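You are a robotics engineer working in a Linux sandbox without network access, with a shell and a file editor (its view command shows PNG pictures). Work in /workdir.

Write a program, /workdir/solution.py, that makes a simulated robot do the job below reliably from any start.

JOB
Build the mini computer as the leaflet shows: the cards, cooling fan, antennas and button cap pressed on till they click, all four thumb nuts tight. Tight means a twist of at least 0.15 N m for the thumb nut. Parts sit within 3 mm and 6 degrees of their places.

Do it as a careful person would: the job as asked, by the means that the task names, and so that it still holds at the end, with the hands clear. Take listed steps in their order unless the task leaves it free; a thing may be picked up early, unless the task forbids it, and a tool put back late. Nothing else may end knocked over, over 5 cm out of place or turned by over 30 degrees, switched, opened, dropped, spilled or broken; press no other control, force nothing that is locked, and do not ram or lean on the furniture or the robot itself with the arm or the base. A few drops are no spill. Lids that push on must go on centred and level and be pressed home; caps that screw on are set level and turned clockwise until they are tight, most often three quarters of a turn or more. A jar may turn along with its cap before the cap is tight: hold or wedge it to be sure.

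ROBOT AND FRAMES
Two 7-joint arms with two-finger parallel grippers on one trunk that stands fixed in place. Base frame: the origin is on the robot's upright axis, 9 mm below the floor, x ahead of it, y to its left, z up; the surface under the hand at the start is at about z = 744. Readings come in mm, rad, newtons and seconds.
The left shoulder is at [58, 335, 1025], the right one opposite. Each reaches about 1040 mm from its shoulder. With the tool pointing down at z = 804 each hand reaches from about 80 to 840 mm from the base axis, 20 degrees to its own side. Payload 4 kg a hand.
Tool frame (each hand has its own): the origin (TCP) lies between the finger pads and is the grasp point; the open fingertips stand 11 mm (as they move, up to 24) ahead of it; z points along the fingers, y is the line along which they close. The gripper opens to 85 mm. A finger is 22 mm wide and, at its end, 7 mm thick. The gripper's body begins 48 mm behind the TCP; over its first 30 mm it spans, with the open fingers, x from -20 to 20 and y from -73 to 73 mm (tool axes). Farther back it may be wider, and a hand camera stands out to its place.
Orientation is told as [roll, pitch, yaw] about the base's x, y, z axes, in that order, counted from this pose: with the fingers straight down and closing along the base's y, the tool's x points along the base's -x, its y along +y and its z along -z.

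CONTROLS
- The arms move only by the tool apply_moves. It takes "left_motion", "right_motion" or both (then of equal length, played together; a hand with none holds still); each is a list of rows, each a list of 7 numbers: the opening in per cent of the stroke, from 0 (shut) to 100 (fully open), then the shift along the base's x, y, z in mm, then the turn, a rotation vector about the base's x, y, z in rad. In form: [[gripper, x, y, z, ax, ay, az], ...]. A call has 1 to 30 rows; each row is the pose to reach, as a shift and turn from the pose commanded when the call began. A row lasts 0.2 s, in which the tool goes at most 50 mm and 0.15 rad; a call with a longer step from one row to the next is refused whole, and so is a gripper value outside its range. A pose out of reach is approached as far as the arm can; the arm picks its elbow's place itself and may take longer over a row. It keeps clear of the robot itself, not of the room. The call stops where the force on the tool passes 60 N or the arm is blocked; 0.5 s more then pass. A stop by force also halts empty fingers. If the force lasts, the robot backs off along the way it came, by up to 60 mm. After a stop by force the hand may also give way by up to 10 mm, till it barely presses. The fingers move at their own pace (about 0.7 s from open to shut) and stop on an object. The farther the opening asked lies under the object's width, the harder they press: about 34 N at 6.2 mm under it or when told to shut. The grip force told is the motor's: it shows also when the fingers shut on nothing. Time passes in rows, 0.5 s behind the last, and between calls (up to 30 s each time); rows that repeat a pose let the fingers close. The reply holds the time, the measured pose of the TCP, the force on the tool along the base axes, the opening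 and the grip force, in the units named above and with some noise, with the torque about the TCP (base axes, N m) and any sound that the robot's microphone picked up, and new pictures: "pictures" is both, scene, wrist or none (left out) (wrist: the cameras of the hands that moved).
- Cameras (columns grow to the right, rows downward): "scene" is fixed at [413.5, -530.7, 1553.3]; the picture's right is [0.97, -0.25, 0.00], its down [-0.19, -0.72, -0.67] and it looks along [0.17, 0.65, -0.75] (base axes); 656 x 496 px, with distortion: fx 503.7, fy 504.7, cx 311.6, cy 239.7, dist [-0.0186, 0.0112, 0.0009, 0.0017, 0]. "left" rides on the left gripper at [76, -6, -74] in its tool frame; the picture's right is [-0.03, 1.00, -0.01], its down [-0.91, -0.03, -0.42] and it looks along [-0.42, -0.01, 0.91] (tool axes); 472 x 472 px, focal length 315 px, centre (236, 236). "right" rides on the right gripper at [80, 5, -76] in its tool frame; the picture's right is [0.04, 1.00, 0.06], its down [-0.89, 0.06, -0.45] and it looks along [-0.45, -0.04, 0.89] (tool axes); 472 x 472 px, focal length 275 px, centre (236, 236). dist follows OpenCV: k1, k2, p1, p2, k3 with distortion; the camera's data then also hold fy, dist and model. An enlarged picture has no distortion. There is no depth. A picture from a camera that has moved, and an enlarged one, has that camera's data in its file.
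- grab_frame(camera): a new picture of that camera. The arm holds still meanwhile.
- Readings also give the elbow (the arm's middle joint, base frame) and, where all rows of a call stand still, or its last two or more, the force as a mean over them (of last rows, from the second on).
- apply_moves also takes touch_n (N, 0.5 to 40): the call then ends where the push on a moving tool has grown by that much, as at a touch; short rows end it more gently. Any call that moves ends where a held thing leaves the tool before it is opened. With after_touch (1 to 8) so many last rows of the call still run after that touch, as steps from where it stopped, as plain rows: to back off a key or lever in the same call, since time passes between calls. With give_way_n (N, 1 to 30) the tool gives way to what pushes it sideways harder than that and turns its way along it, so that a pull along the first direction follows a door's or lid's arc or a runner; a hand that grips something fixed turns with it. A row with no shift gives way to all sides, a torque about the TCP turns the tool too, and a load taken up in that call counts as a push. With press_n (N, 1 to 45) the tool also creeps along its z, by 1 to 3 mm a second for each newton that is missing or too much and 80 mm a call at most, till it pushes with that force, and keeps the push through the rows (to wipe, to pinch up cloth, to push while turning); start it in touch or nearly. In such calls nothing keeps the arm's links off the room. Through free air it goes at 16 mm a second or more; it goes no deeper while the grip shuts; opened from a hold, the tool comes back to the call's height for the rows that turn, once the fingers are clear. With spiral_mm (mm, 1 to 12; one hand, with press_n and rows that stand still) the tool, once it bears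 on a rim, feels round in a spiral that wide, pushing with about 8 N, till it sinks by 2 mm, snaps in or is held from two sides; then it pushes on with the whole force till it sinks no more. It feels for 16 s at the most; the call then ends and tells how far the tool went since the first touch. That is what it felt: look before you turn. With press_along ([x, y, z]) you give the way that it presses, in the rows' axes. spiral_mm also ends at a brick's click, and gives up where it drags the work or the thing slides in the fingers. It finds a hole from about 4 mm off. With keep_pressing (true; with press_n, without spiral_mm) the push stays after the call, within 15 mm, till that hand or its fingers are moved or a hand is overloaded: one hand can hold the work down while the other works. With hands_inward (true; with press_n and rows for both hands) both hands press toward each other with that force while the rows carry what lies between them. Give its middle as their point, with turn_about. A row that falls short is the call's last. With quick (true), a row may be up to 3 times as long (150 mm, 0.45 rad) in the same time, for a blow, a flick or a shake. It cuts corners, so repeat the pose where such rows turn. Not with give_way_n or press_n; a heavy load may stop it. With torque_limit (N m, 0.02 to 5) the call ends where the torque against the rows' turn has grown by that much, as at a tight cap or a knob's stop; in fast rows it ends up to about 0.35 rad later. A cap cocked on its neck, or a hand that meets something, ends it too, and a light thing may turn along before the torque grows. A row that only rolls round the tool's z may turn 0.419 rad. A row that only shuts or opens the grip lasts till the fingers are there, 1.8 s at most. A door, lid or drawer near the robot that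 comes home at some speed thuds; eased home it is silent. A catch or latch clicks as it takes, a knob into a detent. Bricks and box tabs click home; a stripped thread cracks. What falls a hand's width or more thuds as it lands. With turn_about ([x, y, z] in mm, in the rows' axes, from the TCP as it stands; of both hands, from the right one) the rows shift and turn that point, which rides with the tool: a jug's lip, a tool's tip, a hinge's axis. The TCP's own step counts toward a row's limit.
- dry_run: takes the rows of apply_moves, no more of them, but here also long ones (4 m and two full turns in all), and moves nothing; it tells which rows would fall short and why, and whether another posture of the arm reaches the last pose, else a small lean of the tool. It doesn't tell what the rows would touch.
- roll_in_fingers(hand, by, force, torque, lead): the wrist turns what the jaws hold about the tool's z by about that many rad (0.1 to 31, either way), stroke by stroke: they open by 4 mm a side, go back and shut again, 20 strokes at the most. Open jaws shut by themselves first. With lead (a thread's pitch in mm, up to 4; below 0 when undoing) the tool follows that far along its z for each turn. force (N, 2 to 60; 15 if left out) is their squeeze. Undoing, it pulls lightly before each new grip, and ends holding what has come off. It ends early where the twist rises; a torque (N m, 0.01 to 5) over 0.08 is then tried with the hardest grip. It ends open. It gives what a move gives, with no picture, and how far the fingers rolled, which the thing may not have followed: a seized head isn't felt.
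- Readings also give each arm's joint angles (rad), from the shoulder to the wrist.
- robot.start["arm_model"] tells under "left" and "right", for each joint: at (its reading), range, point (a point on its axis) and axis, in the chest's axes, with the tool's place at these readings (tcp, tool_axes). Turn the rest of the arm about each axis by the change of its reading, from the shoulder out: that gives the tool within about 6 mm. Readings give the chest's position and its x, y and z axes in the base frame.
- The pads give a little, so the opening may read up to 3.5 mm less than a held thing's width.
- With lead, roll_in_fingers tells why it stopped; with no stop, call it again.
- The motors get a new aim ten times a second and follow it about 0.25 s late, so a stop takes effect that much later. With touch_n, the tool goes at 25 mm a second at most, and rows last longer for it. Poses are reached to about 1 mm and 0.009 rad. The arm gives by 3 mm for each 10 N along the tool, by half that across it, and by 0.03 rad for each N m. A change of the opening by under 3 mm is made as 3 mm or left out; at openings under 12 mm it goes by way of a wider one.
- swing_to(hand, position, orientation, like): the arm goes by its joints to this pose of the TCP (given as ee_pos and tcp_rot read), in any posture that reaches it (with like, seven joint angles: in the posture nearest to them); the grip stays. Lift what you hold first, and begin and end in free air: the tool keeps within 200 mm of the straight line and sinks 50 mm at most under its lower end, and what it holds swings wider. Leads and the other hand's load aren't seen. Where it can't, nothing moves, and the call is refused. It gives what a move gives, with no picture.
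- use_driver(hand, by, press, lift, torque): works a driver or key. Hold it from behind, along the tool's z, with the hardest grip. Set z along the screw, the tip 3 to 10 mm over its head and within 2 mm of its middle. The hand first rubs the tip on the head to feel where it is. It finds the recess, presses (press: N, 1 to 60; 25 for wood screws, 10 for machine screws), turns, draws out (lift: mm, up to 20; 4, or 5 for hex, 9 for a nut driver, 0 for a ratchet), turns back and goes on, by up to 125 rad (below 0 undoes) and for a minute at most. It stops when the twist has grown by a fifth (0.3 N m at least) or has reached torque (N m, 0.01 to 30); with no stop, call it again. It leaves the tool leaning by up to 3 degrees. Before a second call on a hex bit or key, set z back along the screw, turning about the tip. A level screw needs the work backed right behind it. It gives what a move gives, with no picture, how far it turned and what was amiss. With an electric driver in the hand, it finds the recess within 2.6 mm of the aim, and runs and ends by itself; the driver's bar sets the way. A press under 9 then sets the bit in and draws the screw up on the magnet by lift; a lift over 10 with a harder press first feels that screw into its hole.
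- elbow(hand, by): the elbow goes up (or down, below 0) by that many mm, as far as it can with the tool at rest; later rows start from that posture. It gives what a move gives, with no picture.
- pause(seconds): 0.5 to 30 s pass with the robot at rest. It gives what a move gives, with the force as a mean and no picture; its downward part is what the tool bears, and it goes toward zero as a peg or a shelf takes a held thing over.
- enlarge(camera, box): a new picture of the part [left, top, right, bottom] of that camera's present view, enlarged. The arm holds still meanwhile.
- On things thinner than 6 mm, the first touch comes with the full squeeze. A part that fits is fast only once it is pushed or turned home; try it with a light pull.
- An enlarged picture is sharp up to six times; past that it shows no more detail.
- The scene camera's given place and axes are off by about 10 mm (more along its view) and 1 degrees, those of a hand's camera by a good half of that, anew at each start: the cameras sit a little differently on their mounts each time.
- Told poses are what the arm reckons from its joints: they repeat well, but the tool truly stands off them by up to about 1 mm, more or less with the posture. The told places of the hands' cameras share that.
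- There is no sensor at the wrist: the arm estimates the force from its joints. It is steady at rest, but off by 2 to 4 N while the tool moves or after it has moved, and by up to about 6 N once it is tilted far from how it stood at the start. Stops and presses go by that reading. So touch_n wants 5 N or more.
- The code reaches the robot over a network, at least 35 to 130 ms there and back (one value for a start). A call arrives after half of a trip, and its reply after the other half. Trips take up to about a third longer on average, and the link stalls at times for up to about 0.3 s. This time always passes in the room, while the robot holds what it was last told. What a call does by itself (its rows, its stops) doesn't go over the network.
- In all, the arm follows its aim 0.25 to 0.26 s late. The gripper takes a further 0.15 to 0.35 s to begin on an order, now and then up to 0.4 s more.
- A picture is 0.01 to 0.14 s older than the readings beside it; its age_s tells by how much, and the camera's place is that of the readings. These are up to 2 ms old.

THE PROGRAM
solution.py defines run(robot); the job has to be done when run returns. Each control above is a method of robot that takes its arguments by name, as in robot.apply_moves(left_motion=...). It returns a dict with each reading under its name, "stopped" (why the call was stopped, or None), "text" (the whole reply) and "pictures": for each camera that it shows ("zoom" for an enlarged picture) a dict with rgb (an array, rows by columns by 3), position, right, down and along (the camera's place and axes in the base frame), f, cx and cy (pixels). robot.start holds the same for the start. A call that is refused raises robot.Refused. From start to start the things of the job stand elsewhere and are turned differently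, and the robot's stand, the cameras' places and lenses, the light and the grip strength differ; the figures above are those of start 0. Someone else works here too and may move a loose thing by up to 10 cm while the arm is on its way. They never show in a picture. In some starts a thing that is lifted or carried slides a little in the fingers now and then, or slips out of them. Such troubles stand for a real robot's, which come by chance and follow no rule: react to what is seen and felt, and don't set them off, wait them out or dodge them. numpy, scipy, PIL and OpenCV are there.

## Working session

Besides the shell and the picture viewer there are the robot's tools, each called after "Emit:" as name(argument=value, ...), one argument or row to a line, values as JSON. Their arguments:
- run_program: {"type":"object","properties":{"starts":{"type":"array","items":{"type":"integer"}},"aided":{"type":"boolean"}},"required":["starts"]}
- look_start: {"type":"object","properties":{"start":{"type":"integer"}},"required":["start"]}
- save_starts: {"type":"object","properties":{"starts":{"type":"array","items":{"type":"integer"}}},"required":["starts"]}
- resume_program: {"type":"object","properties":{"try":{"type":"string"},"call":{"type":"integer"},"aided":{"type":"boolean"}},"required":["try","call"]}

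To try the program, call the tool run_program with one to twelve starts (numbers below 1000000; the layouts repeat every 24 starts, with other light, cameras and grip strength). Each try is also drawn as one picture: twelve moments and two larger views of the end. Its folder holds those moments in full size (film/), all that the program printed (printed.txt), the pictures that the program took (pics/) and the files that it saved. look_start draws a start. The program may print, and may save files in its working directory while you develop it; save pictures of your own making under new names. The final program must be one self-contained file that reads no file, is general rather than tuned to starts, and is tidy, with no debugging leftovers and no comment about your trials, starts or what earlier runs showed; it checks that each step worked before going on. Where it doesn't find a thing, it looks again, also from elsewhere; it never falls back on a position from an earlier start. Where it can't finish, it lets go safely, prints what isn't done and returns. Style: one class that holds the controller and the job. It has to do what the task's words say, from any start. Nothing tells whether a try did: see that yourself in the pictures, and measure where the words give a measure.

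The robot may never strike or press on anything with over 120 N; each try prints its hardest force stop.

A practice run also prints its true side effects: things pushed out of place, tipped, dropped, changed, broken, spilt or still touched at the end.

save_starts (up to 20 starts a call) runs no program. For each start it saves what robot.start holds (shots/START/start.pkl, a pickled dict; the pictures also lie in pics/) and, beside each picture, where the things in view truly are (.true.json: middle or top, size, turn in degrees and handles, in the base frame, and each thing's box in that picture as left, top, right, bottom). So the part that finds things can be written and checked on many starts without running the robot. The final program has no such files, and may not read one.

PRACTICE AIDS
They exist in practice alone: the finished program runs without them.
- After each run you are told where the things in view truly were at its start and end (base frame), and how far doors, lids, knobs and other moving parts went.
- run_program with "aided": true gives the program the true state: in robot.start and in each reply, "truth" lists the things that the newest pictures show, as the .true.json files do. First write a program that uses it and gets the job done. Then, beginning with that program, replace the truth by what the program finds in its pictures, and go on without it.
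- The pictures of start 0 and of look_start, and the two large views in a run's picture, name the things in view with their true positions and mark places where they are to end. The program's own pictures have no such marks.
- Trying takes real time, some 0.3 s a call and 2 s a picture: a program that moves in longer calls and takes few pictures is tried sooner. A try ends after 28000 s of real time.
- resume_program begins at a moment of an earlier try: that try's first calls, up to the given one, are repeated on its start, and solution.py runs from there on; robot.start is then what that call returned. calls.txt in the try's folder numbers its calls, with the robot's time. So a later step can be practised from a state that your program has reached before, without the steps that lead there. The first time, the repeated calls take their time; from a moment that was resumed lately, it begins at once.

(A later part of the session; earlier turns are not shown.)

```bash
cd /workdir && wc -l src/* && cat src/a_head.py src/b_shapes.py
```

```text
   69 src/a_head.py
  195 src/b_shapes.py
  262 src/c_vision.py
  190 src/d_arm.py
  224 src/e_control.py
  166 src/f_survey.py
  148 src/g_handle.py
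  267 src/h_job.py
   27 src/y_dev.py
    4 src/z_run.py
 1552 total
"""Builds the mini computer of the leaflet with two arms.

Each part has a small solid model.  The hand cameras are calibrated on the base
plate, the parts are found by fitting their models' outlines to the pictures, and
every part is measured again in the fingers, over its seat, before it goes in.
Lengths are in mm, angles in rad; poses are 4 x 4 matrices in the base frame.
"""
from itertools import product
from types import SimpleNamespace as Record

import cv2
import numpy as np
from scipy.spatial.distance import cdist
from scipy.spatial.transform import Rotation

# ---------------------------------------------------------------- geometry

X, Y, Z = np.eye(3)
PI = np.pi
FINGERS_DOWN = np.diag([-1.0, 1.0, -1.0])
SIGNS = [(1, 1), (-1, 1), (-1, -1), (1, -1)]
inv, norm = np.linalg.inv, np.linalg.norm


def turn(vector):
    return Rotation.from_rotvec(vector).as_matrix()


def turn_of(matrix):
    return Rotation.from_matrix(matrix[:3, :3]).as_rotvec()


def frame(position=(0, 0, 0), axes=np.eye(3)):
    pose = np.eye(4)
    pose[:3, :3], pose[:3, 3] = axes, position
    return pose


def at(pose, points):
    return np.asarray(points) @ pose[:3, :3].T + pose[:3, 3]


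def moved(pose, shift=(0, 0, 0), twist=(0, 0, 0), about=None):
    """The pose turned about a point (its own origin if none is given), then shifted."""
    about = pose[:3, 3] if about is None else about
    axes = turn(twist)
    return frame(about - axes @ about + shift, axes) @ pose


def unit(vectors):
    return vectors / (norm(vectors, axis=-1, keepdims=True) + 1e-12)


def dot(a, b):
    return (a * b).sum(-1)


def wrap(angle, period=2 * PI):
    return (angle + period / 2) % period - period / 2


def heading(vector):
    return np.arctan2(vector[1], vector[0])


def steps(half, step):
    count = int(half / step + 1e-6)
    return step * np.arange(-count, count + 1)


# ---------------------------------------------------------------- models of the things

# A paint is the mix of log(red, green, blue) that is larger inside an outline than outside.
PAINTS = {"white": (1, 0, 0), "dark": (-.3, -.4, -.3), "red": (1, -1, 0), "blue": (0, -1, 1),
          "yellow": (.8, .2, -1), "green": (-.25, 1, -.75), "cloth": (-1.5, .5, 1), "steel": (.5, .3, .2),
          "brass": (1, 0, -.8), "grey": (.7, -1, .5)}
MIXES = np.array(list(PAINTS.values()), np.float32)
STEEL = list(PAINTS).index("steel")  # mirrors the room, so it may be lighter or darker


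def block(paint, x, y, length, width, z0, z1, fillet=0.0, form="box"):
    """One piece of a model.  Without height it is a marking; without paint it is only an obstacle."""
    return Record(paint=paint, centre=np.array([x, y, (z0 + z1) / 2]), fillet=fillet, form=form,
                  half=np.array([length, width, z1 - z0]) / 2)


def rod(paint, x, y, diameter, z0, z1, fillet=0.0, form="rod"):
    return block(paint, x, y, diameter, diameter, z0, z1, fillet, form)


POSTS = [(74 * i, 59 * j) for i, j in SIGNS]
STUDS = [(-35, 56), (35, 56)]
STEM = (40, -30)
SOCKET = -12


def card(paint, length):
    return [block(None, 0, 0, 1.6, length, 0, 30), block(paint, 0, 0, 4.8, length - 4.1, 9, 31.2, 0.4),
            block("brass", 0, 0, 1.6, length, 0, 5.5)]


def posts():
    return [piece for x, y in POSTS for piece in (
        rod(None, x, y, 11, 12, 17), rod("steel", x, y, 5.7, 17, 79, form="shaft"), rod("steel", x, y, 3.9, 81.2, 81.2))]


MODELS = {
    "base plate": [block("white", 0, 0, 172, 142, 0, 12.5, 3.5)] + posts(),
    "posts": posts(),
    "main board": [block(None, 0, 0, 164, 134, 0, 1.8), block("green", 0, 0, 164, 134, 1.8, 1.8),
                   block("red", 37, 0, 8.3, 76, 1.8, 8.4), block("red", 61, 0, 8.3, 76, 1.8, 8.4),
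                   block("blue", -64, 0, 8.3, 68, 1.8, 8.4), block("yellow", SOCKET, -51, 52, 8.3, 1.8, 8.4),
                   block("dark", SOCKET, 0, 41, 41, 1.8, 5.3), block("steel", SOCKET, 56, 51.5, 21.5, 1.8, 20)]
    + [rod("green", x, y, 7.4, 1.8, 1.8, form="hole") for x, y in POSTS]
    + [block(None, 39, y, 23.5, 5.5, 1.8, 10) for y in (-56, 56)]
    + [block("dark", SOCKET + 27.2 * i, 21 * j, 3.4, 6, 1.8, 13.2) for i, j in SIGNS]
    + [block("dark", SOCKET + 21 * i, 27.2 * j, 6, 3.4, 1.8, 13.2) for i, j in SIGNS],
    "top plate": [block(None, 0, 0, 172, 142, 0, 3), block("white", 0, 0, 172, 142, 3, 3),
                  block(None, SOCKET, 0, 50, 54, 3, 19), rod("dark", *STEM, 5.7, 3, 9.1)]
    + [rod("white", x, y, 7.2, 3, 3, form="hole") for x, y in POSTS]
    + [rod("yellow", x, y, 5.6, 3, 11) for x, y in STUDS]
    + [block("dark", SOCKET, 5.7 * (k - 3.5), 39.9, 2.26, 19.1, 19.1) for k in range(8)],
    "processor": [block("green", 0, 0, 34, 34, 0, 2), block(None, 0, 0, 30, 30, 2, 4.9),
                  block("white", 0, 0, 29.3, 29.3, 5, 5)],
    "memory stick": card("red", 68),
    "storage card": card("blue", 60),
    "network card": card("yellow", 44),
    "heat sink": [block("yellow", 0, 0, 50, 50, 0, 20)] + [rod(None, 20 * i, 20 * j, 3.4, 20, 26) for i, j in SIGNS],
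    "cooling fan": [block("dark", 0, 0, 49.8, 49.8, 0, 12)]
    + [rod("dark", 20 * i, 20 * j, 4.65, 12.1, 12.1) for i, j in SIGNS],
    "spacer": [rod("dark", 0, 0, 14, 0, 46), rod("dark", 0, 0, 7, 46.1, 46.1)],
    "thumb nut": [rod("yellow", 0, 0, 22.15, 0, 11.9), rod("dark", 0, 0, 6.6, 12, 12)],
    "antenna": [rod("dark", 0, 0, 12.1, 0, 27, 0.4), rod("dark", 0, 0, 9, 32, 50, form="shaft"),
                rod("dark", 0, 0, 8.3, 50, 68, form="shaft"), rod("dark", 0, 0, 7.65, 68, 80.3, 2.2)],
    "button cap": [rod("green", 0, 0, 17.9, 0, 11.8, 0.6)],
    "tray": [block("dark", 0, 0, 260, 154, 0, 8, 1)],
    "leaflet": [block("white", 143, 0, 286, 400, 0, 0), block(None, 150, 0, 310, 430, -100, 0)],
    "table": [block("cloth", 0, 0, 800, 1200, 0, 0)],
    "surroundings": [block("cloth", 0, 0, 300, 300, 0, 0)],
    "parked hand": [rod(None, 0, 0, 230, -25, 420)],
    "walls": [block(None, 600, 0, 400, 3000, 0, 1500), block(None, 0, 800, 3000, 400, 0, 1500)],
}

# How many turns about its upright axis leave a thing looking the same; those not named are round.
FOLDS = {"base plate": 2, "main board": 1, "top plate": 1, "processor": 4, "memory stick": 2, "storage card": 2,
         "network card": 2, "heat sink": 4, "cooling fan": 4, "tray": 2}
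# What there is to find, in the order in which it is best told apart.
STOCK = {"main board": 1, "top plate": 1, "base plate": 1, "tray": 1, "heat sink": 1, "cooling fan": 1,
         "memory stick": 2, "storage card": 1, "network card": 1, "processor": 1, "spacer": 4, "antenna": 2,
         "thumb nut": 4, "button cap": 1}
CARDS = ("memory stick", "storage card", "network card")
PLATES = ("base plate", "main board", "top plate")
ON_TRAY = (*CARDS, "processor")


def rim(piece, step):
    """Points round a piece's level outline, inside its fillet, with their outward normals."""
    hx, hy = piece.half[:2] - piece.fillet
    if piece.form != "box":
        angles = np.linspace(0, 2 * PI, max(12, int(2 * PI * hx / step)), endpoint=False)
        out = np.c_[np.cos(angles), np.sin(angles), 0 * angles]
        return zip(hx * out, -out if piece.form == "hole" else out)
    return [(sign * depth * out + t * along, sign * out)
            for out, along, depth, span in ((X, Y, hx, hy), (Y, X, hy, hx)) for sign in (1, -1)
            for t in spread(span, step)]


def spread(half, step):
    count = max(1, round(2 * half / step))
    return half * ((2 * np.arange(count) + 1) / count - 1)


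def build(pieces):
    """Samples a model's edges: place, direction, the two faces that meet there, fillet, paint, piece."""
    solids = [p for p in pieces if p.half[2] > 0]
    low = np.min([p.centre - p.half for p in pieces], 0)
    high = np.max([p.centre + p.half for p in pieces], 0)
    step = 0.8 + max(norm(p.half) for p in pieces) / 35
    rows = []
    for piece in (p for p in pieces if p.paint):
        hx, hy, hz = piece.half - piece.fillet
        edges = []
        if piece.half[2] == 0:
            edges += [(p, np.cross(Z, out), Z, out, 1) for p, out in rim(piece, step)]
        elif piece.form != "shaft":
            no_foot = piece.paint in ("white", "steel") or piece.centre[2] - piece.half[2] > 3.5
            edges += [(p + hz * up, np.cross(Z, out), up, out, 0)
                      for up in ([Z] if no_foot else [Z, -Z]) for p, out in rim(piece, step)]
        if piece.half[2] > 1.6 and piece.form == "box":
            edges += [((i * hx, j * hy, z), Z, i * X, j * Y, 0) for i, j in SIGNS for z in spread(hz, step)]
        elif piece.half[2] > 1.6:
            edges += [(z * Z, sign * Z, 0 * Z, 0 * Z, 2) for sign in (1, -1) for z in spread(hz, step)]
        owner = next((k for k, solid in enumerate(solids) if solid is piece), -1)
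        rows += [(*(piece.centre + p), *along, *a, *b, sort, piece.half[0] if sort == 2 else piece.fillet,
                  list(PAINTS).index(piece.paint), owner,
                  [q is piece for q in pieces].index(True))  #DEV
                 for p, along, a, b, sort in edges]
    return Record(edges=np.array(rows), low=low, high=high, **solids_of(solids))


def solids_of(pieces):
    return dict(centres=np.array([p.centre for p in pieces]).reshape(-1, 3),
                halves=np.array([p.half for p in pieces]).reshape(-1, 3),
                rounds=np.array([p.form != "box" for p in pieces], bool))


SHAPES = {kind: build(pieces) for kind, pieces in MODELS.items()}


def thing(kind, pose, scale):
    return Record(kind=kind, shape=SHAPES[kind], pose=pose, scale=scale, seat=None)


def posed(part, pose, **more):
    return Record(**{**vars(part), "pose": pose, **more})


def spot(part, point):
    """Where a point of a part's model is in the base frame."""
    return at(part.pose, np.asarray(point, float) * part.scale)


def middle(part):
    return spot(part, (part.shape.low + part.shape.high) / 2)


def radius(part):
    return part.scale * norm(part.shape.high - part.shape.low) / 2


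def corners(part):
    return spot(part, list(product(*zip(part.shape.low, part.shape.high))))


def top(part):
    return corners(part)[:, 2].max()


def apart(part, same):
    """How far apart two poses of a part are, at its farthest corner."""
    return norm(corners(part) - corners(same), axis=1).max()


def is_width(opening, width):
    """Whether fingers that have shut to this opening can be holding a thing of that width."""
    return max(width - 4, width / 2.5) < opening < width + 3.5


def tip_ahead(opening):
    """How far the fingertips stand ahead of the TCP."""
    return 24.4 - 0.00236 * (opening - 10) ** 2


def fingers(tool, opening):
    """The two fingers as a thing that hides what is behind it."""
    tip, side = tip_ahead(opening), opening / 2
    pieces = [piece for sign in (1, -1) for piece in (
        block(None, 0, sign * (side + 4), 23.5, 8.6, tip - 38, tip + .7),
        block(None, 0, sign * (side + 11), 17, 8, tip - 42, tip - 5),
        block(None, 0, sign * (side + 16), 32, 39, tip - 58, tip - 37),
        block(None, 0, sign * 40, 42, 80, -100, tip - 50))]
    shape = Record(low=np.array([-21, -80, -100]), high=np.array([21, 80, 25]), **solids_of(pieces))
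    return Record(kind="fingers", shape=shape, pose=tool, scale=1.0)
```

```bash
cd /workdir && cat src/c_vision.py src/d_arm.py
```

```text
# ---------------------------------------------------------------- fitting models to pictures

def project(view, points):
    """Array columns and rows of points in a picture, and their depths."""
    local = (points - view.pose[:3, 3]) @ view.pose[:3, :3]
    depth = np.maximum(local[..., 2], 1.0)
    return local[..., :2] * (view.f / depth)[..., None] + view.centre - 0.5, depth


def in_picture(view, pixels, margin=3):
    return ((pixels > margin) & (pixels < np.array(view.rgb.shape[1::-1]) - 1 - margin)).all(-1)


def crossings(part, points, eye):
    """For each point and each piece of the part: does the piece lie between the point and the eye?"""
    back = inv(part.pose)
    local = at(back, points) / part.scale
    ray = (at(back, eye) / part.scale - local + 1e-9)[:, None]
    start, half = local[:, None] - part.shape.centres, part.shape.halves
    a, b = (-half - start) / ray, (half - start) / ray
    enter, leave = np.maximum(np.minimum(a, b).max(2), 0), np.minimum(np.maximum(a, b).min(2), 1)
    nearest = np.clip(-dot(start[..., :2], ray[..., :2]) / dot(ray[..., :2], ray[..., :2]), enter, leave)
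    beside = norm(start[..., :2] + nearest[..., None] * ray[..., :2], axis=2) > half[:, 0]
    return (enter < leave) & ~(beside & part.shape.rounds)


def hidden(view, points, others):
    eye = view.pose[:3, 3]
    covered = np.zeros(len(points), bool)
    rays = unit(points - eye)
    for other in others:
        near = norm(np.cross(rays, middle(other) - eye), axis=1) < radius(other)
        if near.any():
            covered[near] |= crossings(other, points[near], eye).any(1)
    return covered


def outline(view, part, others=(), margin=3):
    """The part's edges that the picture should show: places, directions, outward normals, paints."""
    edges, axes, eye = part.shape.edges, part.pose[:3, :3].T, view.pose[:3, 3]
    points = spot(part, edges[:, :3])
    along, a, b, sort = edges[:, 3:6] @ axes, edges[:, 6:9] @ axes, edges[:, 9:12] @ axes, edges[:, 12]
    sight = unit(eye - points)
    out = unit(np.cross(along, sight))
    out[dot(out, np.where(sort[:, None] == 1, b, a + b)) < 0] *= -1
    points = points + out * edges[:, 13:14] * part.scale
    seen = np.select([sort == 0, sort == 1], [dot(a, sight) * dot(b, sight) < 0, dot(a, sight) > 0.25], True)
    seen &= (abs(dot(along, sight)) < 0.97) & in_picture(view, project(view, points)[0], margin)
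    index = np.flatnonzero(seen)
    beside = points[index] + 0.3 * (out[index] + sight[index])
    own = crossings(part, beside, eye) & (np.arange(len(part.shape.centres)) != edges[index, 15:16])
    index = index[~own.any(1) & ~hidden(view, beside + sight[index], others)]
    return Record(points=points[index], along=along[index], out=out[index], paint=edges[index, 14].astype(int),
                  index=index,  #DEV
                  pixel=project(view, points[index])[1] / view.f)


def blocked(view):
    """A coarse mask of where the fingers, and what they hold, are in the way."""
    if "mask" not in view.cache:
        rows, columns = np.mgrid[2:view.rgb.shape[0]:4, 2:view.rgb.shape[1]:4]
        rays = np.c_[(np.c_[columns.ravel(), rows.ravel()] - view.centre) / view.f, np.ones(rows.size)]
        view.cache["mask"] = hidden(view, at(view.pose, 500 * rays), view.blockers).reshape(rows.shape)
    return view.cache["mask"]


def slopes(view, paint, shrink):
    """Directions in which a paint fades, in the picture shrunk by a factor; weak ones are shorter than 1."""
    if (paint, shrink) not in view.cache:
        rows, columns = (side // shrink for side in view.rgb.shape[:2])
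        small, mask = (cv2.resize(image.astype(np.float32), (columns, rows), interpolation=cv2.INTER_AREA)
                       for image in (view.rgb[:rows * shrink, :columns * shrink], blocked(view)))
        level = np.log(cv2.GaussianBlur(small, (0, 0), 0.8) + 10) @ MIXES[paint]
        slope = 1e-6 - np.dstack([cv2.Sobel(level, -1, 1, 0), cv2.Sobel(level, -1, 0, 1)]) / 8
        slope *= (mask < 0.3)[..., None] / (norm(slope, axis=2, keepdims=True) + 0.04)
        view.cache[paint, shrink] = np.pad(slope, ((1, 1), (1, 1), (0, 0)))
    return view.cache[paint, shrink]


def likeness(views, part, shifts, step, others=()):
    """How well the part's outline matches the pictures at each of the shifts, from 0 to 1."""
    total, count, most = np.zeros(len(shifts)), np.zeros(len(shifts)), 16
    for view in views:
        pixel, depth = project(view, middle(part))
        slack = abs(shifts).max() + radius(part)
        if depth < 40 or not in_picture(view, pixel, -slack * view.f / depth):
            continue
        edge = outline(view, part, others, margin=-np.inf)
        shrink = int(np.clip(round(step * view.f / depth), 1, 24))
        keep = np.arange(0, len(edge.points), 1 + len(edge.points) // 160)
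        most = max(most, len(keep))
        for paint in np.unique(edge.paint[keep]):
            some = keep[edge.paint[keep] == paint]
            points, field = edge.points[some], slopes(view, paint, shrink)
            normals = unit((edge.out[some] @ view.pose[:3, :3])[:, :2]).astype(np.float32)
            local = ((points - view.pose[:3, 3]) @ view.pose[:3, :3]).astype(np.float32).T[:, :, None] \
                + (shifts @ view.pose[:3, :3]).astype(np.float32).T[:, None]
            zoom = float(view.f / shrink) / np.maximum(local[2], 1)
            column, row = (np.clip(local[k] * zoom + float(view.centre[k] / shrink + 1), 0, field.shape[1 - k] - 1)
                           .astype(np.int32) for k in (0, 1))
            slope = field.reshape(-1, 2).take(row * field.shape[1] + column, axis=0)
            match = slope[..., 0] * normals[:, :1] + slope[..., 1] * normals[:, 1:]
            total += (match ** 2 if paint == STEEL else np.maximum(match, 0) ** 2).sum(0)
            count += (match != 0).sum(0)
    return total / np.maximum(count, 0.7 * most)


def matches(views, part, reach, step, swing=0.0, others=(), axes=np.eye(3), count=1):
    """The best separate matches among shifts along the first two axes and turns about the third."""
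    shifts = np.array(list(product(steps(reach, step), repeat=2))) @ axes[:2]
    poses = [moved(part.pose, twist=angle * axes[2], about=middle(part))
             for angle in steps(swing, 1.5 * step / radius(part))]
    scores = np.array([likeness(views, posed(part, pose), shifts, step, others) for pose in poses])
    found = []
    for _ in range(count):
        angle, shift = np.unravel_index(scores.argmax(), scores.shape)
        found.append(posed(part, moved(poses[angle], shifts[shift]), score=scores.max()))
        scores[:, norm(shifts - shifts[shift], axis=1) < 5 * step] = 0
    return found


def search(views, part, reach, step, swing=0.0, others=(), axes=np.eye(3)):
    """The best match near the part's pose, narrowed down to about a millimetre."""
    while True:
        part = matches(views, part, reach, step, swing, others, axes)[0]
        if step < 1.6:
            return part
        reach, step, swing = 1.3 * step, step / 2.5, min(swing, 2 * step / radius(part))


def edge_offsets(view, part, reach, others):
    """Adds to the outline where the picture has edges near it (mm outward) and how much each looks the part."""
    edge = outline(view, part, [*view.blockers, *others], margin=6)
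    if not len(edge.points):
        edge.offsets = edge.weights = np.zeros((0, 4))
        return edge
    pitch = np.maximum(0.8 * edge.pixel, reach / 16)[:, None]
    across = (pitch * np.arange(-19, 20))[:, :, None, None] * edge.out[:, None, None]
    along = (pitch * np.arange(-2, 3) * 1.2)[:, None, :, None] * edge.along[:, None, None]
    pixels = project(view, edge.points[:, None, None] + across + along)[0].reshape(len(pitch), -1, 2)
    colours = cv2.remap(view.rgb, pixels.astype(np.float32), None, cv2.INTER_LINEAR, borderMode=cv2.BORDER_REPLICATE)
    colours = colours.reshape(len(pitch), 39, 5, 3).mean(2)
    slope = norm(colours[:, 2:] - colours[:, :-2], axis=2)
    before, here, after = slope[:, :-2], slope[:, 1:-1], slope[:, 2:]
    logs = np.log(colours + 10)
    fall = logs[:, :-4] - logs[:, 4:]
    contrast = np.where(edge.paint[:, None] == STEEL, abs(fall).mean(2), dot(fall, MIXES[edge.paint][:, None]))
    offsets = pitch * (np.arange(-17, 18) + 0.5 * (after - before) / np.maximum(2 * here - before - after, 1e-6))
    peak = (here >= before) & (here > after) & (here > 3) & (abs(offsets) < np.maximum(reach, 3 * pitch))
    weights = peak * np.clip((contrast - 0.04) / (abs(contrast) + 0.15), 0, 1)
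    best = np.argsort(-weights, axis=1)[:, :4]
    edge.weights = np.take_along_axis(weights, best, 1)
    edge.offsets = np.where(edge.weights > 0, np.take_along_axis(offsets, best, 1), 1e3)
    return edge


def joined(edges):
    return Record(**{key: np.concatenate([vars(edge)[key] for edge in edges]) for key in vars(edges[0])})


def solve(edge, jacobian, reach, freedom, so_far):
    """The change of parameters that lays the outline on the picture's edges; freedom is their prior spread."""
    noise = 0.08 + 0.35 * edge.pixel
    prior = 1 / np.maximum(freedom, 1e-7) ** 2
    change = np.zeros(len(freedom))
    for width in reach * 0.6 * 0.72 ** np.arange(9):
        misses = edge.offsets - (jacobian @ change)[:, None]
        belief = edge.weights * np.exp(-0.5 * (misses / np.maximum(width, 1.5 * noise)[:, None]) ** 2)
        belief /= belief.sum(1, keepdims=True) + 0.1
        trust = 0.15 / noise ** 2
        normal = (jacobian.T * (trust * belief.sum(1))) @ jacobian + np.diag(prior)
        pull = jacobian.T @ (trust * dot(belief, misses)) - prior * (so_far + change)
        change += np.linalg.solve(normal, pull)
    misses = edge.offsets - (jacobian @ change)[:, None]
    edge.found = ((abs(misses) < 0.15 + 2 * noise[:, None]) & (edge.weights > 0.12)).any(1)
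    edge.miss = np.take_along_axis(misses, abs(misses).argmin(1)[:, None], 1)[:, 0]  #DEV
    edge.normal = normal  #DEV
    return change


def fit(views, part, freedom, reach=3.0, others=(), axes=np.eye(3)):
    """Refines a part's pose.  freedom: how far it may shift along and turn about the axes.

    The result's quality is the share of its outline that the pictures confirm."""
    freedom, so_far = np.asarray(freedom, float), np.zeros(6)
    for width in (reach, max(reach / 2.5, 1.0), 0.8):
        edge = joined([edge_offsets(view, part, width, others) for view in views])
        lever = np.cross(edge.points - middle(part), edge.out)
        change = solve(edge, np.c_[edge.out @ axes.T, lever @ axes.T], width, freedom, so_far)
        so_far += change
        part = posed(part, moved(part.pose, change[:3] @ axes, change[3:] @ axes, middle(part)))
    part.quality = edge.found.sum() / max(len(edge.found), 14)
    part.edge = edge  #DEV
    return part


def at_best_depth(views, part, distances):
    """The part, shifted toward the first picture's camera by the distance at which all pictures agree best."""
    shifts = np.outer(distances, unit(views[0].pose[:3, 3] - middle(part)))
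    scores = likeness(views, part, shifts, distances[1] - distances[0])
    return posed(part, moved(part.pose, shifts[scores.argmax()]), score=scores.max())


def fit_freely(views, part, step, tilt, others=()):
    """Fits a part that may lie at any slant up to tilt, starting from a pose that is right to about a step."""
    slants = [moved(part.pose, twist=(a, b, 0), about=middle(part)) for a, b in product(steps(tilt, 0.25), repeat=2)]
    part = max((matches(views, posed(part, pose), step, step / 2, step / radius(part), others)[0] for pose in slants),
               key=lambda found: found.score * (1 - 0.1 * norm(turn_of(found.pose @ inv(part.pose)))))
    for reach in (step, step / 2):
        part = fit(views, part, (3, 3, 4, .15, .15, .1), reach, others)
    part.score = likeness(views, part, np.zeros((1, 3)), 1.0, others)[0]
    return part


def doubt(view, part, others, points):
    """How uncertain, in mm, a fit to this picture would leave the level position of points on the part."""
    edge = outline(view, part, [*view.blockers, *others], margin=8)
    rows = np.c_[edge.out[:, :2], np.cross(edge.points - middle(part), edge.out)[:, 2]] / edge.pixel[:, None]
    covariance = inv(rows.T @ rows + np.diag([0.01, 0.01, 100]))
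    levers = [np.c_[np.eye(2), np.cross(Z, point - middle(part))[:2]] for point in points]
    return max(np.trace(lever @ covariance @ lever.T) for lever in levers) ** 0.5


def adjust(views, parts, corrections):
    """Finds the errors of the cameras' mounts, the level that the parts lie on, their poses and their common scale."""
    sightings = []
    for view, (number, part) in product(views, enumerate(parts)):
        if in_picture(view, project(view, middle(part))[0], 20):
            seen = fit([view], search([view], part, 30, 5, 0.1), (8, 8, 30, .02, .02, .05), 7)
            if seen.quality > 0.55:
                edge = edge_offsets(view, seen, 0.8, ())
                edge.offsets += dot(edge.points - view.pose[:3, 3], edge.out)[:, None]
                sightings.append((view, number, edge, at(inv(seen.pose), edge.points) / seen.scale,
                                  edge.out @ view.pose[:3, :3]))
    freedom = np.array([6, 6, 8, .012, .012, .012] * 2 + [20, 0.05] + [30, 30, 0.1] * len(parts))
    for reach in (40, 15, 5, 3):
        edges, rows = [], []
        for view, number, edge, model, sides in sightings:
            camera, part = view.told @ corrections[view.hand], parts[number]
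            local, out = at(inv(camera), spot(part, model)), sides @ camera[:3, :3].T
            lever = spot(part, model) - part.pose[:3, 3]
            edges.append(Record(offsets=edge.offsets - dot(local, sides)[:, None], weights=edge.weights,
                                pixel=edge.pixel + 0.6))
            rows.append(np.zeros((len(model), len(freedom))))
            first = 6 * list(corrections).index(view.hand)
            rows[-1][:, first:first + 6] = -np.c_[sides, np.cross(local, sides)]
            rows[-1][:, 12:14] = np.c_[out[:, 2], dot(lever, out)]
            rows[-1][:, 14 + 3 * number:17 + 3 * number] = np.c_[out[:, :2], np.cross(lever, out)[:, 2]]
        so_far = np.zeros(len(freedom))
        so_far[:12] = np.ravel([(c[:3, 3], turn_of(c)) for c in corrections.values()])
        edge = joined(edges)
        change = solve(edge, np.concatenate(rows), reach, freedom, so_far)
        for hand, error in zip(corrections, change[:12].reshape(2, 6)):
            corrections[hand] = corrections[hand] @ frame(error[:3], turn(error[3:]))
        for part, (x, y, yaw) in zip(parts, change[14:].reshape(-1, 3)):
            part.pose, part.scale = moved(part.pose, (x, y, change[12]), yaw * Z), part.scale * (1 + change[13])
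    for view in views:
        view.pose = view.told @ corrections[view.hand]
    adjust.info = (len(sightings), np.median(abs(edge.miss)))  #DEV
    return edge.found.mean()


# ---------------------------------------------------------------- the arms' reach and outline

HANDS = {"left": 1, "right": -1}
UPPER_ARM, FOREARM, WRIST_TO_TCP = 420.8, 314.4, 309.5
STRETCH = 731  # the farthest that a wrist is sent from its shoulder
WIDE_OPEN = 85
SLACK, RELEASE = 9, 5  # how much wider than a part the fingers open to take it and to let it go
OTHER = {"left": "right", "right": "left"}


def tool_pose(position, yaw, lean=(0, 0, 0)):
    """A tool that points down, turned by yaw and then tipped by the level rotation vector lean."""
    return frame(position, turn(lean) @ turn(yaw * Z) @ FINGERS_DOWN)


def yaw_and_lean(tool):
    axis = np.cross(-Z, tool[:3, 2])
    lean = unit(axis) * np.arctan2(norm(axis), -tool[2, 2])
    return heading(turn(-lean) @ -tool[:3, 0]), lean


def posture(shoulder, tool):
    """How an arm with its elbow up stands at a tool pose: its stretch, the wrist's bend, swing and roll."""
    wrist = at(tool, -WRIST_TO_TCP * Z)
    stretch = norm(wrist - shoulder)
    ahead = (wrist - shoulder) / stretch
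    side = unit(np.cross(Z, ahead))
    run = min((stretch ** 2 + UPPER_ARM ** 2 - FOREARM ** 2) / (2 * stretch), UPPER_ARM)
    elbow = shoulder + run * ahead + np.sqrt(UPPER_ARM ** 2 - run ** 2) * np.cross(ahead, side)
    forearm = unit(wrist - elbow)
    hinge = unit(np.cross(forearm, tool[:3, 2]))
    return Record(wrist=wrist, elbow=elbow, stretch=stretch, azimuth=heading(ahead),
                  bend=np.arccos(np.clip(forearm @ tool[:3, 2], -1, 1)), swing=np.arccos(np.clip(hinge @ side, -1, 1)),
                  roll=np.arctan2(-hinge @ tool[:3, 0], -hinge @ tool[:3, 1]))


def arm_model(start, hand):
    model, chest = start["arm_model"][hand], start["chest position"]
    axes = Rotation.from_matrix(np.transpose(model["tool_axes"])).as_matrix()
    return Record(points=np.add(model["point"], chest), axes=np.array(model["axis"]), angles=np.array(model["at"]),
                  limits=np.array(model["range"])[:, 1], tool=frame(np.add(model["tcp"], chest), axes))


def rehearse(arm, angles, poses):
    """The joint angles and the elbow's places of an arm that follows the poses with the least turning of its joints."""
    history, elbows = [], []
    for goal in [*poses, poses[-1]]:
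        pose, points, axes = np.eye(4), [], []
        for point, axis, twist in zip(arm.points, arm.axes, turn(arm.axes * (angles - arm.angles)[:, None])):
            points.append(at(pose, point))
            axes.append(pose[:3, :3] @ axis)
            pose = pose @ frame(point - twist @ point, twist)
        history.append(angles)
        elbows.append(points[3])
        tool = pose @ arm.tool
        jacobian = np.c_[np.cross(axes, tool[:3, 3] - points) / 1000, axes]
        miss = np.r_[(goal - tool)[:3, 3] / 1000, turn_of(goal @ inv(tool))]
        angles = angles + jacobian @ np.linalg.solve(jacobian.T @ jacobian + 0.001 * np.eye(6), miss)
    return np.array(history), np.array(elbows)


def pulled_in(shoulder, tool, stretch=STRETCH):
    """The pose, shifted level toward the shoulder as far as it has to be for the arm to reach it."""
    arm = at(tool, -WRIST_TO_TCP * Z) - shoulder
    excess = norm(arm[:2]) - np.sqrt(max(stretch ** 2 - arm[2] ** 2, 0))
    return moved(tool, -max(excess, 0) * unit(arm * (1, 1, 0)))


def hand_balls(opening):
    """Balls (x, y, z, radius) in the tool frame that fill the fingers, the gripper, its cameras and the wrist."""
    tip, side = tip_ahead(opening), opening / 2
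    finger = [(x, side + 3.7, tip - z, 4) for x in (-7.5, -2.5, 2.5, 7.5) for z in (3.8, 9, 15, 21, 27, 33)]
    finger += [(x, side + 9, tip - z, 5) for x in (-3, 3) for z in (11, 19, 27, 35)]
    finger += [(x, side + y, tip - z, 9) for x in (-7, 7) for y, z in ((6, 44), (16, 45), (25, 51))]
    finger += [(x, (1 - t) * (side + 24) + t * (54 + side / 10), tip - 52 - t * (30 + side / 2), 11)
               for x in (-9, 9) for t in (0.33, 0.67, 1)]
    finger += [(x, side / 2 + 9, tip - z, 12) for x in (-9, 9) for z in (54, 68)]
    finger += [(0, 18, -68, 21), (0, 22, -92, 22), (62, 28, -153, 25)]
    body = [(80, 0, -94, 25), (52, 0, -112, 14), (-42, 0, -96, 22), (-42, 0, -114, 22), (62, 0, -153, 25)]
    body += [(0, 0, z, 46) for z in (-125, -160, -200, -240, -280, -315)]
    finger = np.array(finger)
    return np.r_[finger, finger * (1, -1, 1, 1), body]


def part_balls(part):
    """Balls in the base frame that mark the outline of a part."""
    points = [centre + half * corner for centre, half in zip(part.shape.centres, part.shape.halves)
              for corner in product(*(np.linspace(-1, 1, 1 + int(np.ceil(h / 6))) for h in half))]
    points = np.array(points)
    if part.shape.rounds.all():
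        points[:, :2] = unit(points[:, :2]) * abs(points[:, :2]).max(1, keepdims=True)
    return np.c_[spot(part, points), np.zeros(len(points))]


def placed_balls(pose, balls):
    return np.c_[at(pose, balls[:, :3]), balls[:, 3]]


def distances(part, points):
    """Signed distances of points from a part's surface."""
    offset = abs(at(inv(part.pose), points)[:, None] / part.scale - part.shape.centres)
    beyond = offset - part.shape.halves
    rounds = part.shape.rounds
    beyond[:, rounds, 0] = norm(offset[:, rounds, :2], axis=2) - part.shape.halves[rounds, 0]
    beyond[:, rounds, 1] = -1e3
    return (norm(np.maximum(beyond, 0), axis=2) + np.minimum(beyond.max(2), 0)).min(1) * part.scale


def clearance(balls, things, enough=40.0):
    least = enough
    for other in things:
        near = norm(balls[:, :3] - middle(other), axis=1) - balls[:, 3] < radius(other) + least
        if near.any():
            least = min(least, (distances(other, balls[near, :3]) - balls[near, 3]).min())
    return least


def gap_between(balls, more):
    return (cdist(balls[:, :3], more[:, :3]) - balls[:, 3:] - more[:, 3]).min()


# ---------------------------------------------------------------- holds and seats

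def square_holds(z, width):
    return [(0, 0, z, width, 0), (0, 0, z, width, PI / 2)]


def round_holds(z, width):
    return [(0, 0, z, width, k * PI / 6) for k in range(6)]


# Where the fingers take a part: x, y, height of the fingertips, width, direction of closing.  The best comes first.
HOLDS = {
    "base plate": [(x, y, 40, 5.7, heading((x, y))) for x, y in POSTS],
    "main board": [(SOCKET, 56, 4.5, 21.5, PI / 2), (SOCKET, 56, 4.5, 51.5, 0), (49, 0, 3.2, 32.3, 0)],
    "top plate": [(SOCKET, 0, 5.5, 50, 0), (SOCKET + 8, 0, 5.5, 54, PI / 2)],
    "processor": square_holds(-1.5, 34),
    "memory stick": [(0, 0, 14, 4.8, 0)], "storage card": [(0, 0, 14, 4.8, 0)], "network card": [(0, 0, 14, 4.8, 0)],
    "heat sink": square_holds(7, 50), "cooling fan": square_holds(2.5, 49.8),
    "spacer": round_holds(24, 14), "thumb nut": round_holds(2.5, 22.1),
    "antenna": round_holds(32, 9), "button cap": round_holds(2.5, 17.9),
}


def leaflet_step(kind, on, place, entry, fixing=None, yaw=0.0, short=0.0):
    """A part's seat on another one.  It is let go `short` above the seat, `entry` below where it meets its guide."""
    return Record(kind=kind, on=on, place=np.add(place, short * Z), entry=entry, fixing=fixing, yaw=yaw, short=short)


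LEAFLET = [
    leaflet_step("main board", "base plate", (0, 0, 18.2), 63),
    leaflet_step("processor", "main board", (SOCKET, 0, 3), 3, "settle", short=3.8),
    *(leaflet_step("memory stick", "main board", (x, 0, 2.5), 6, "click") for x in (37, 61)),
    leaflet_step("network card", "main board", (SOCKET, -51, 2.5), 6, "click", PI / 2),
    leaflet_step("storage card", "main board", (-64, 0, 2.5), 6, "click"),
    leaflet_step("heat sink", "main board", (SOCKET, 0, 8.2), 5),
    leaflet_step("cooling fan", "heat sink", (0, 0, 20), 6, "click"),
    *(leaflet_step("spacer", "base plate", (*post, 20), 61) for post in POSTS),
    leaflet_step("top plate", "base plate", (0, 0, 66), 15),
    *(leaflet_step("thumb nut", "base plate", (*POSTS[k], 69), 5, "thread", short=7) for k in (0, 2, 1, 3)),
    leaflet_step("button cap", "top plate", (*STEM, 3), 6, "click"),
    *(leaflet_step("antenna", "top plate", (*stud, 3), 8, "click") for stud in STUDS),
]
TIGHT = 0.3  # N m; twice what is asked for, since the wrist's reading of it is rough
BRACING_POINTS = [(72, 0, 3), (-72, 0, 3), (0, -56, 3), (0, 56, 3)]


def hold_pose(part, hold, flip, tilt):
    """The tool's pose for a hold, turned about the part's upright axis by flip and about the closing line by tilt."""
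    x, y, z, width, direction = hold
    closing = turn((direction + flip) * Z) @ X
    pad = part.scale * np.array([x, y, z]) + 11 * (np.cos(tilt) + abs(np.sin(tilt))) * Z
    return part.pose @ tool_pose(pad, direction + flip - PI / 2, tilt * closing) @ frame((11 - tip_ahead(width * part.scale)) * Z)


def touching(point, axes):
    """The tool's pose at which the lowest edge of the shut fingertips is on a point."""
    tips = np.array([(10 * i, 6 * j, tip_ahead(0)) for i, j in SIGNS]) @ axes.T
    return frame(point - tips[tips[:, 2] < tips[:, 2].min() + 0.8].mean(0), axes)


def likenesses(kind, pose):
    """The poses in which a part looks and fits the same."""
    folds = FOLDS.get(kind, 12)
    return [pose @ frame(axes=turn(2 * PI * k / folds * Z)) for k in range(folds)]


def level(pose):
    return frame(pose[:3, 3], turn(heading(pose[:3, 0]) * Z))
```

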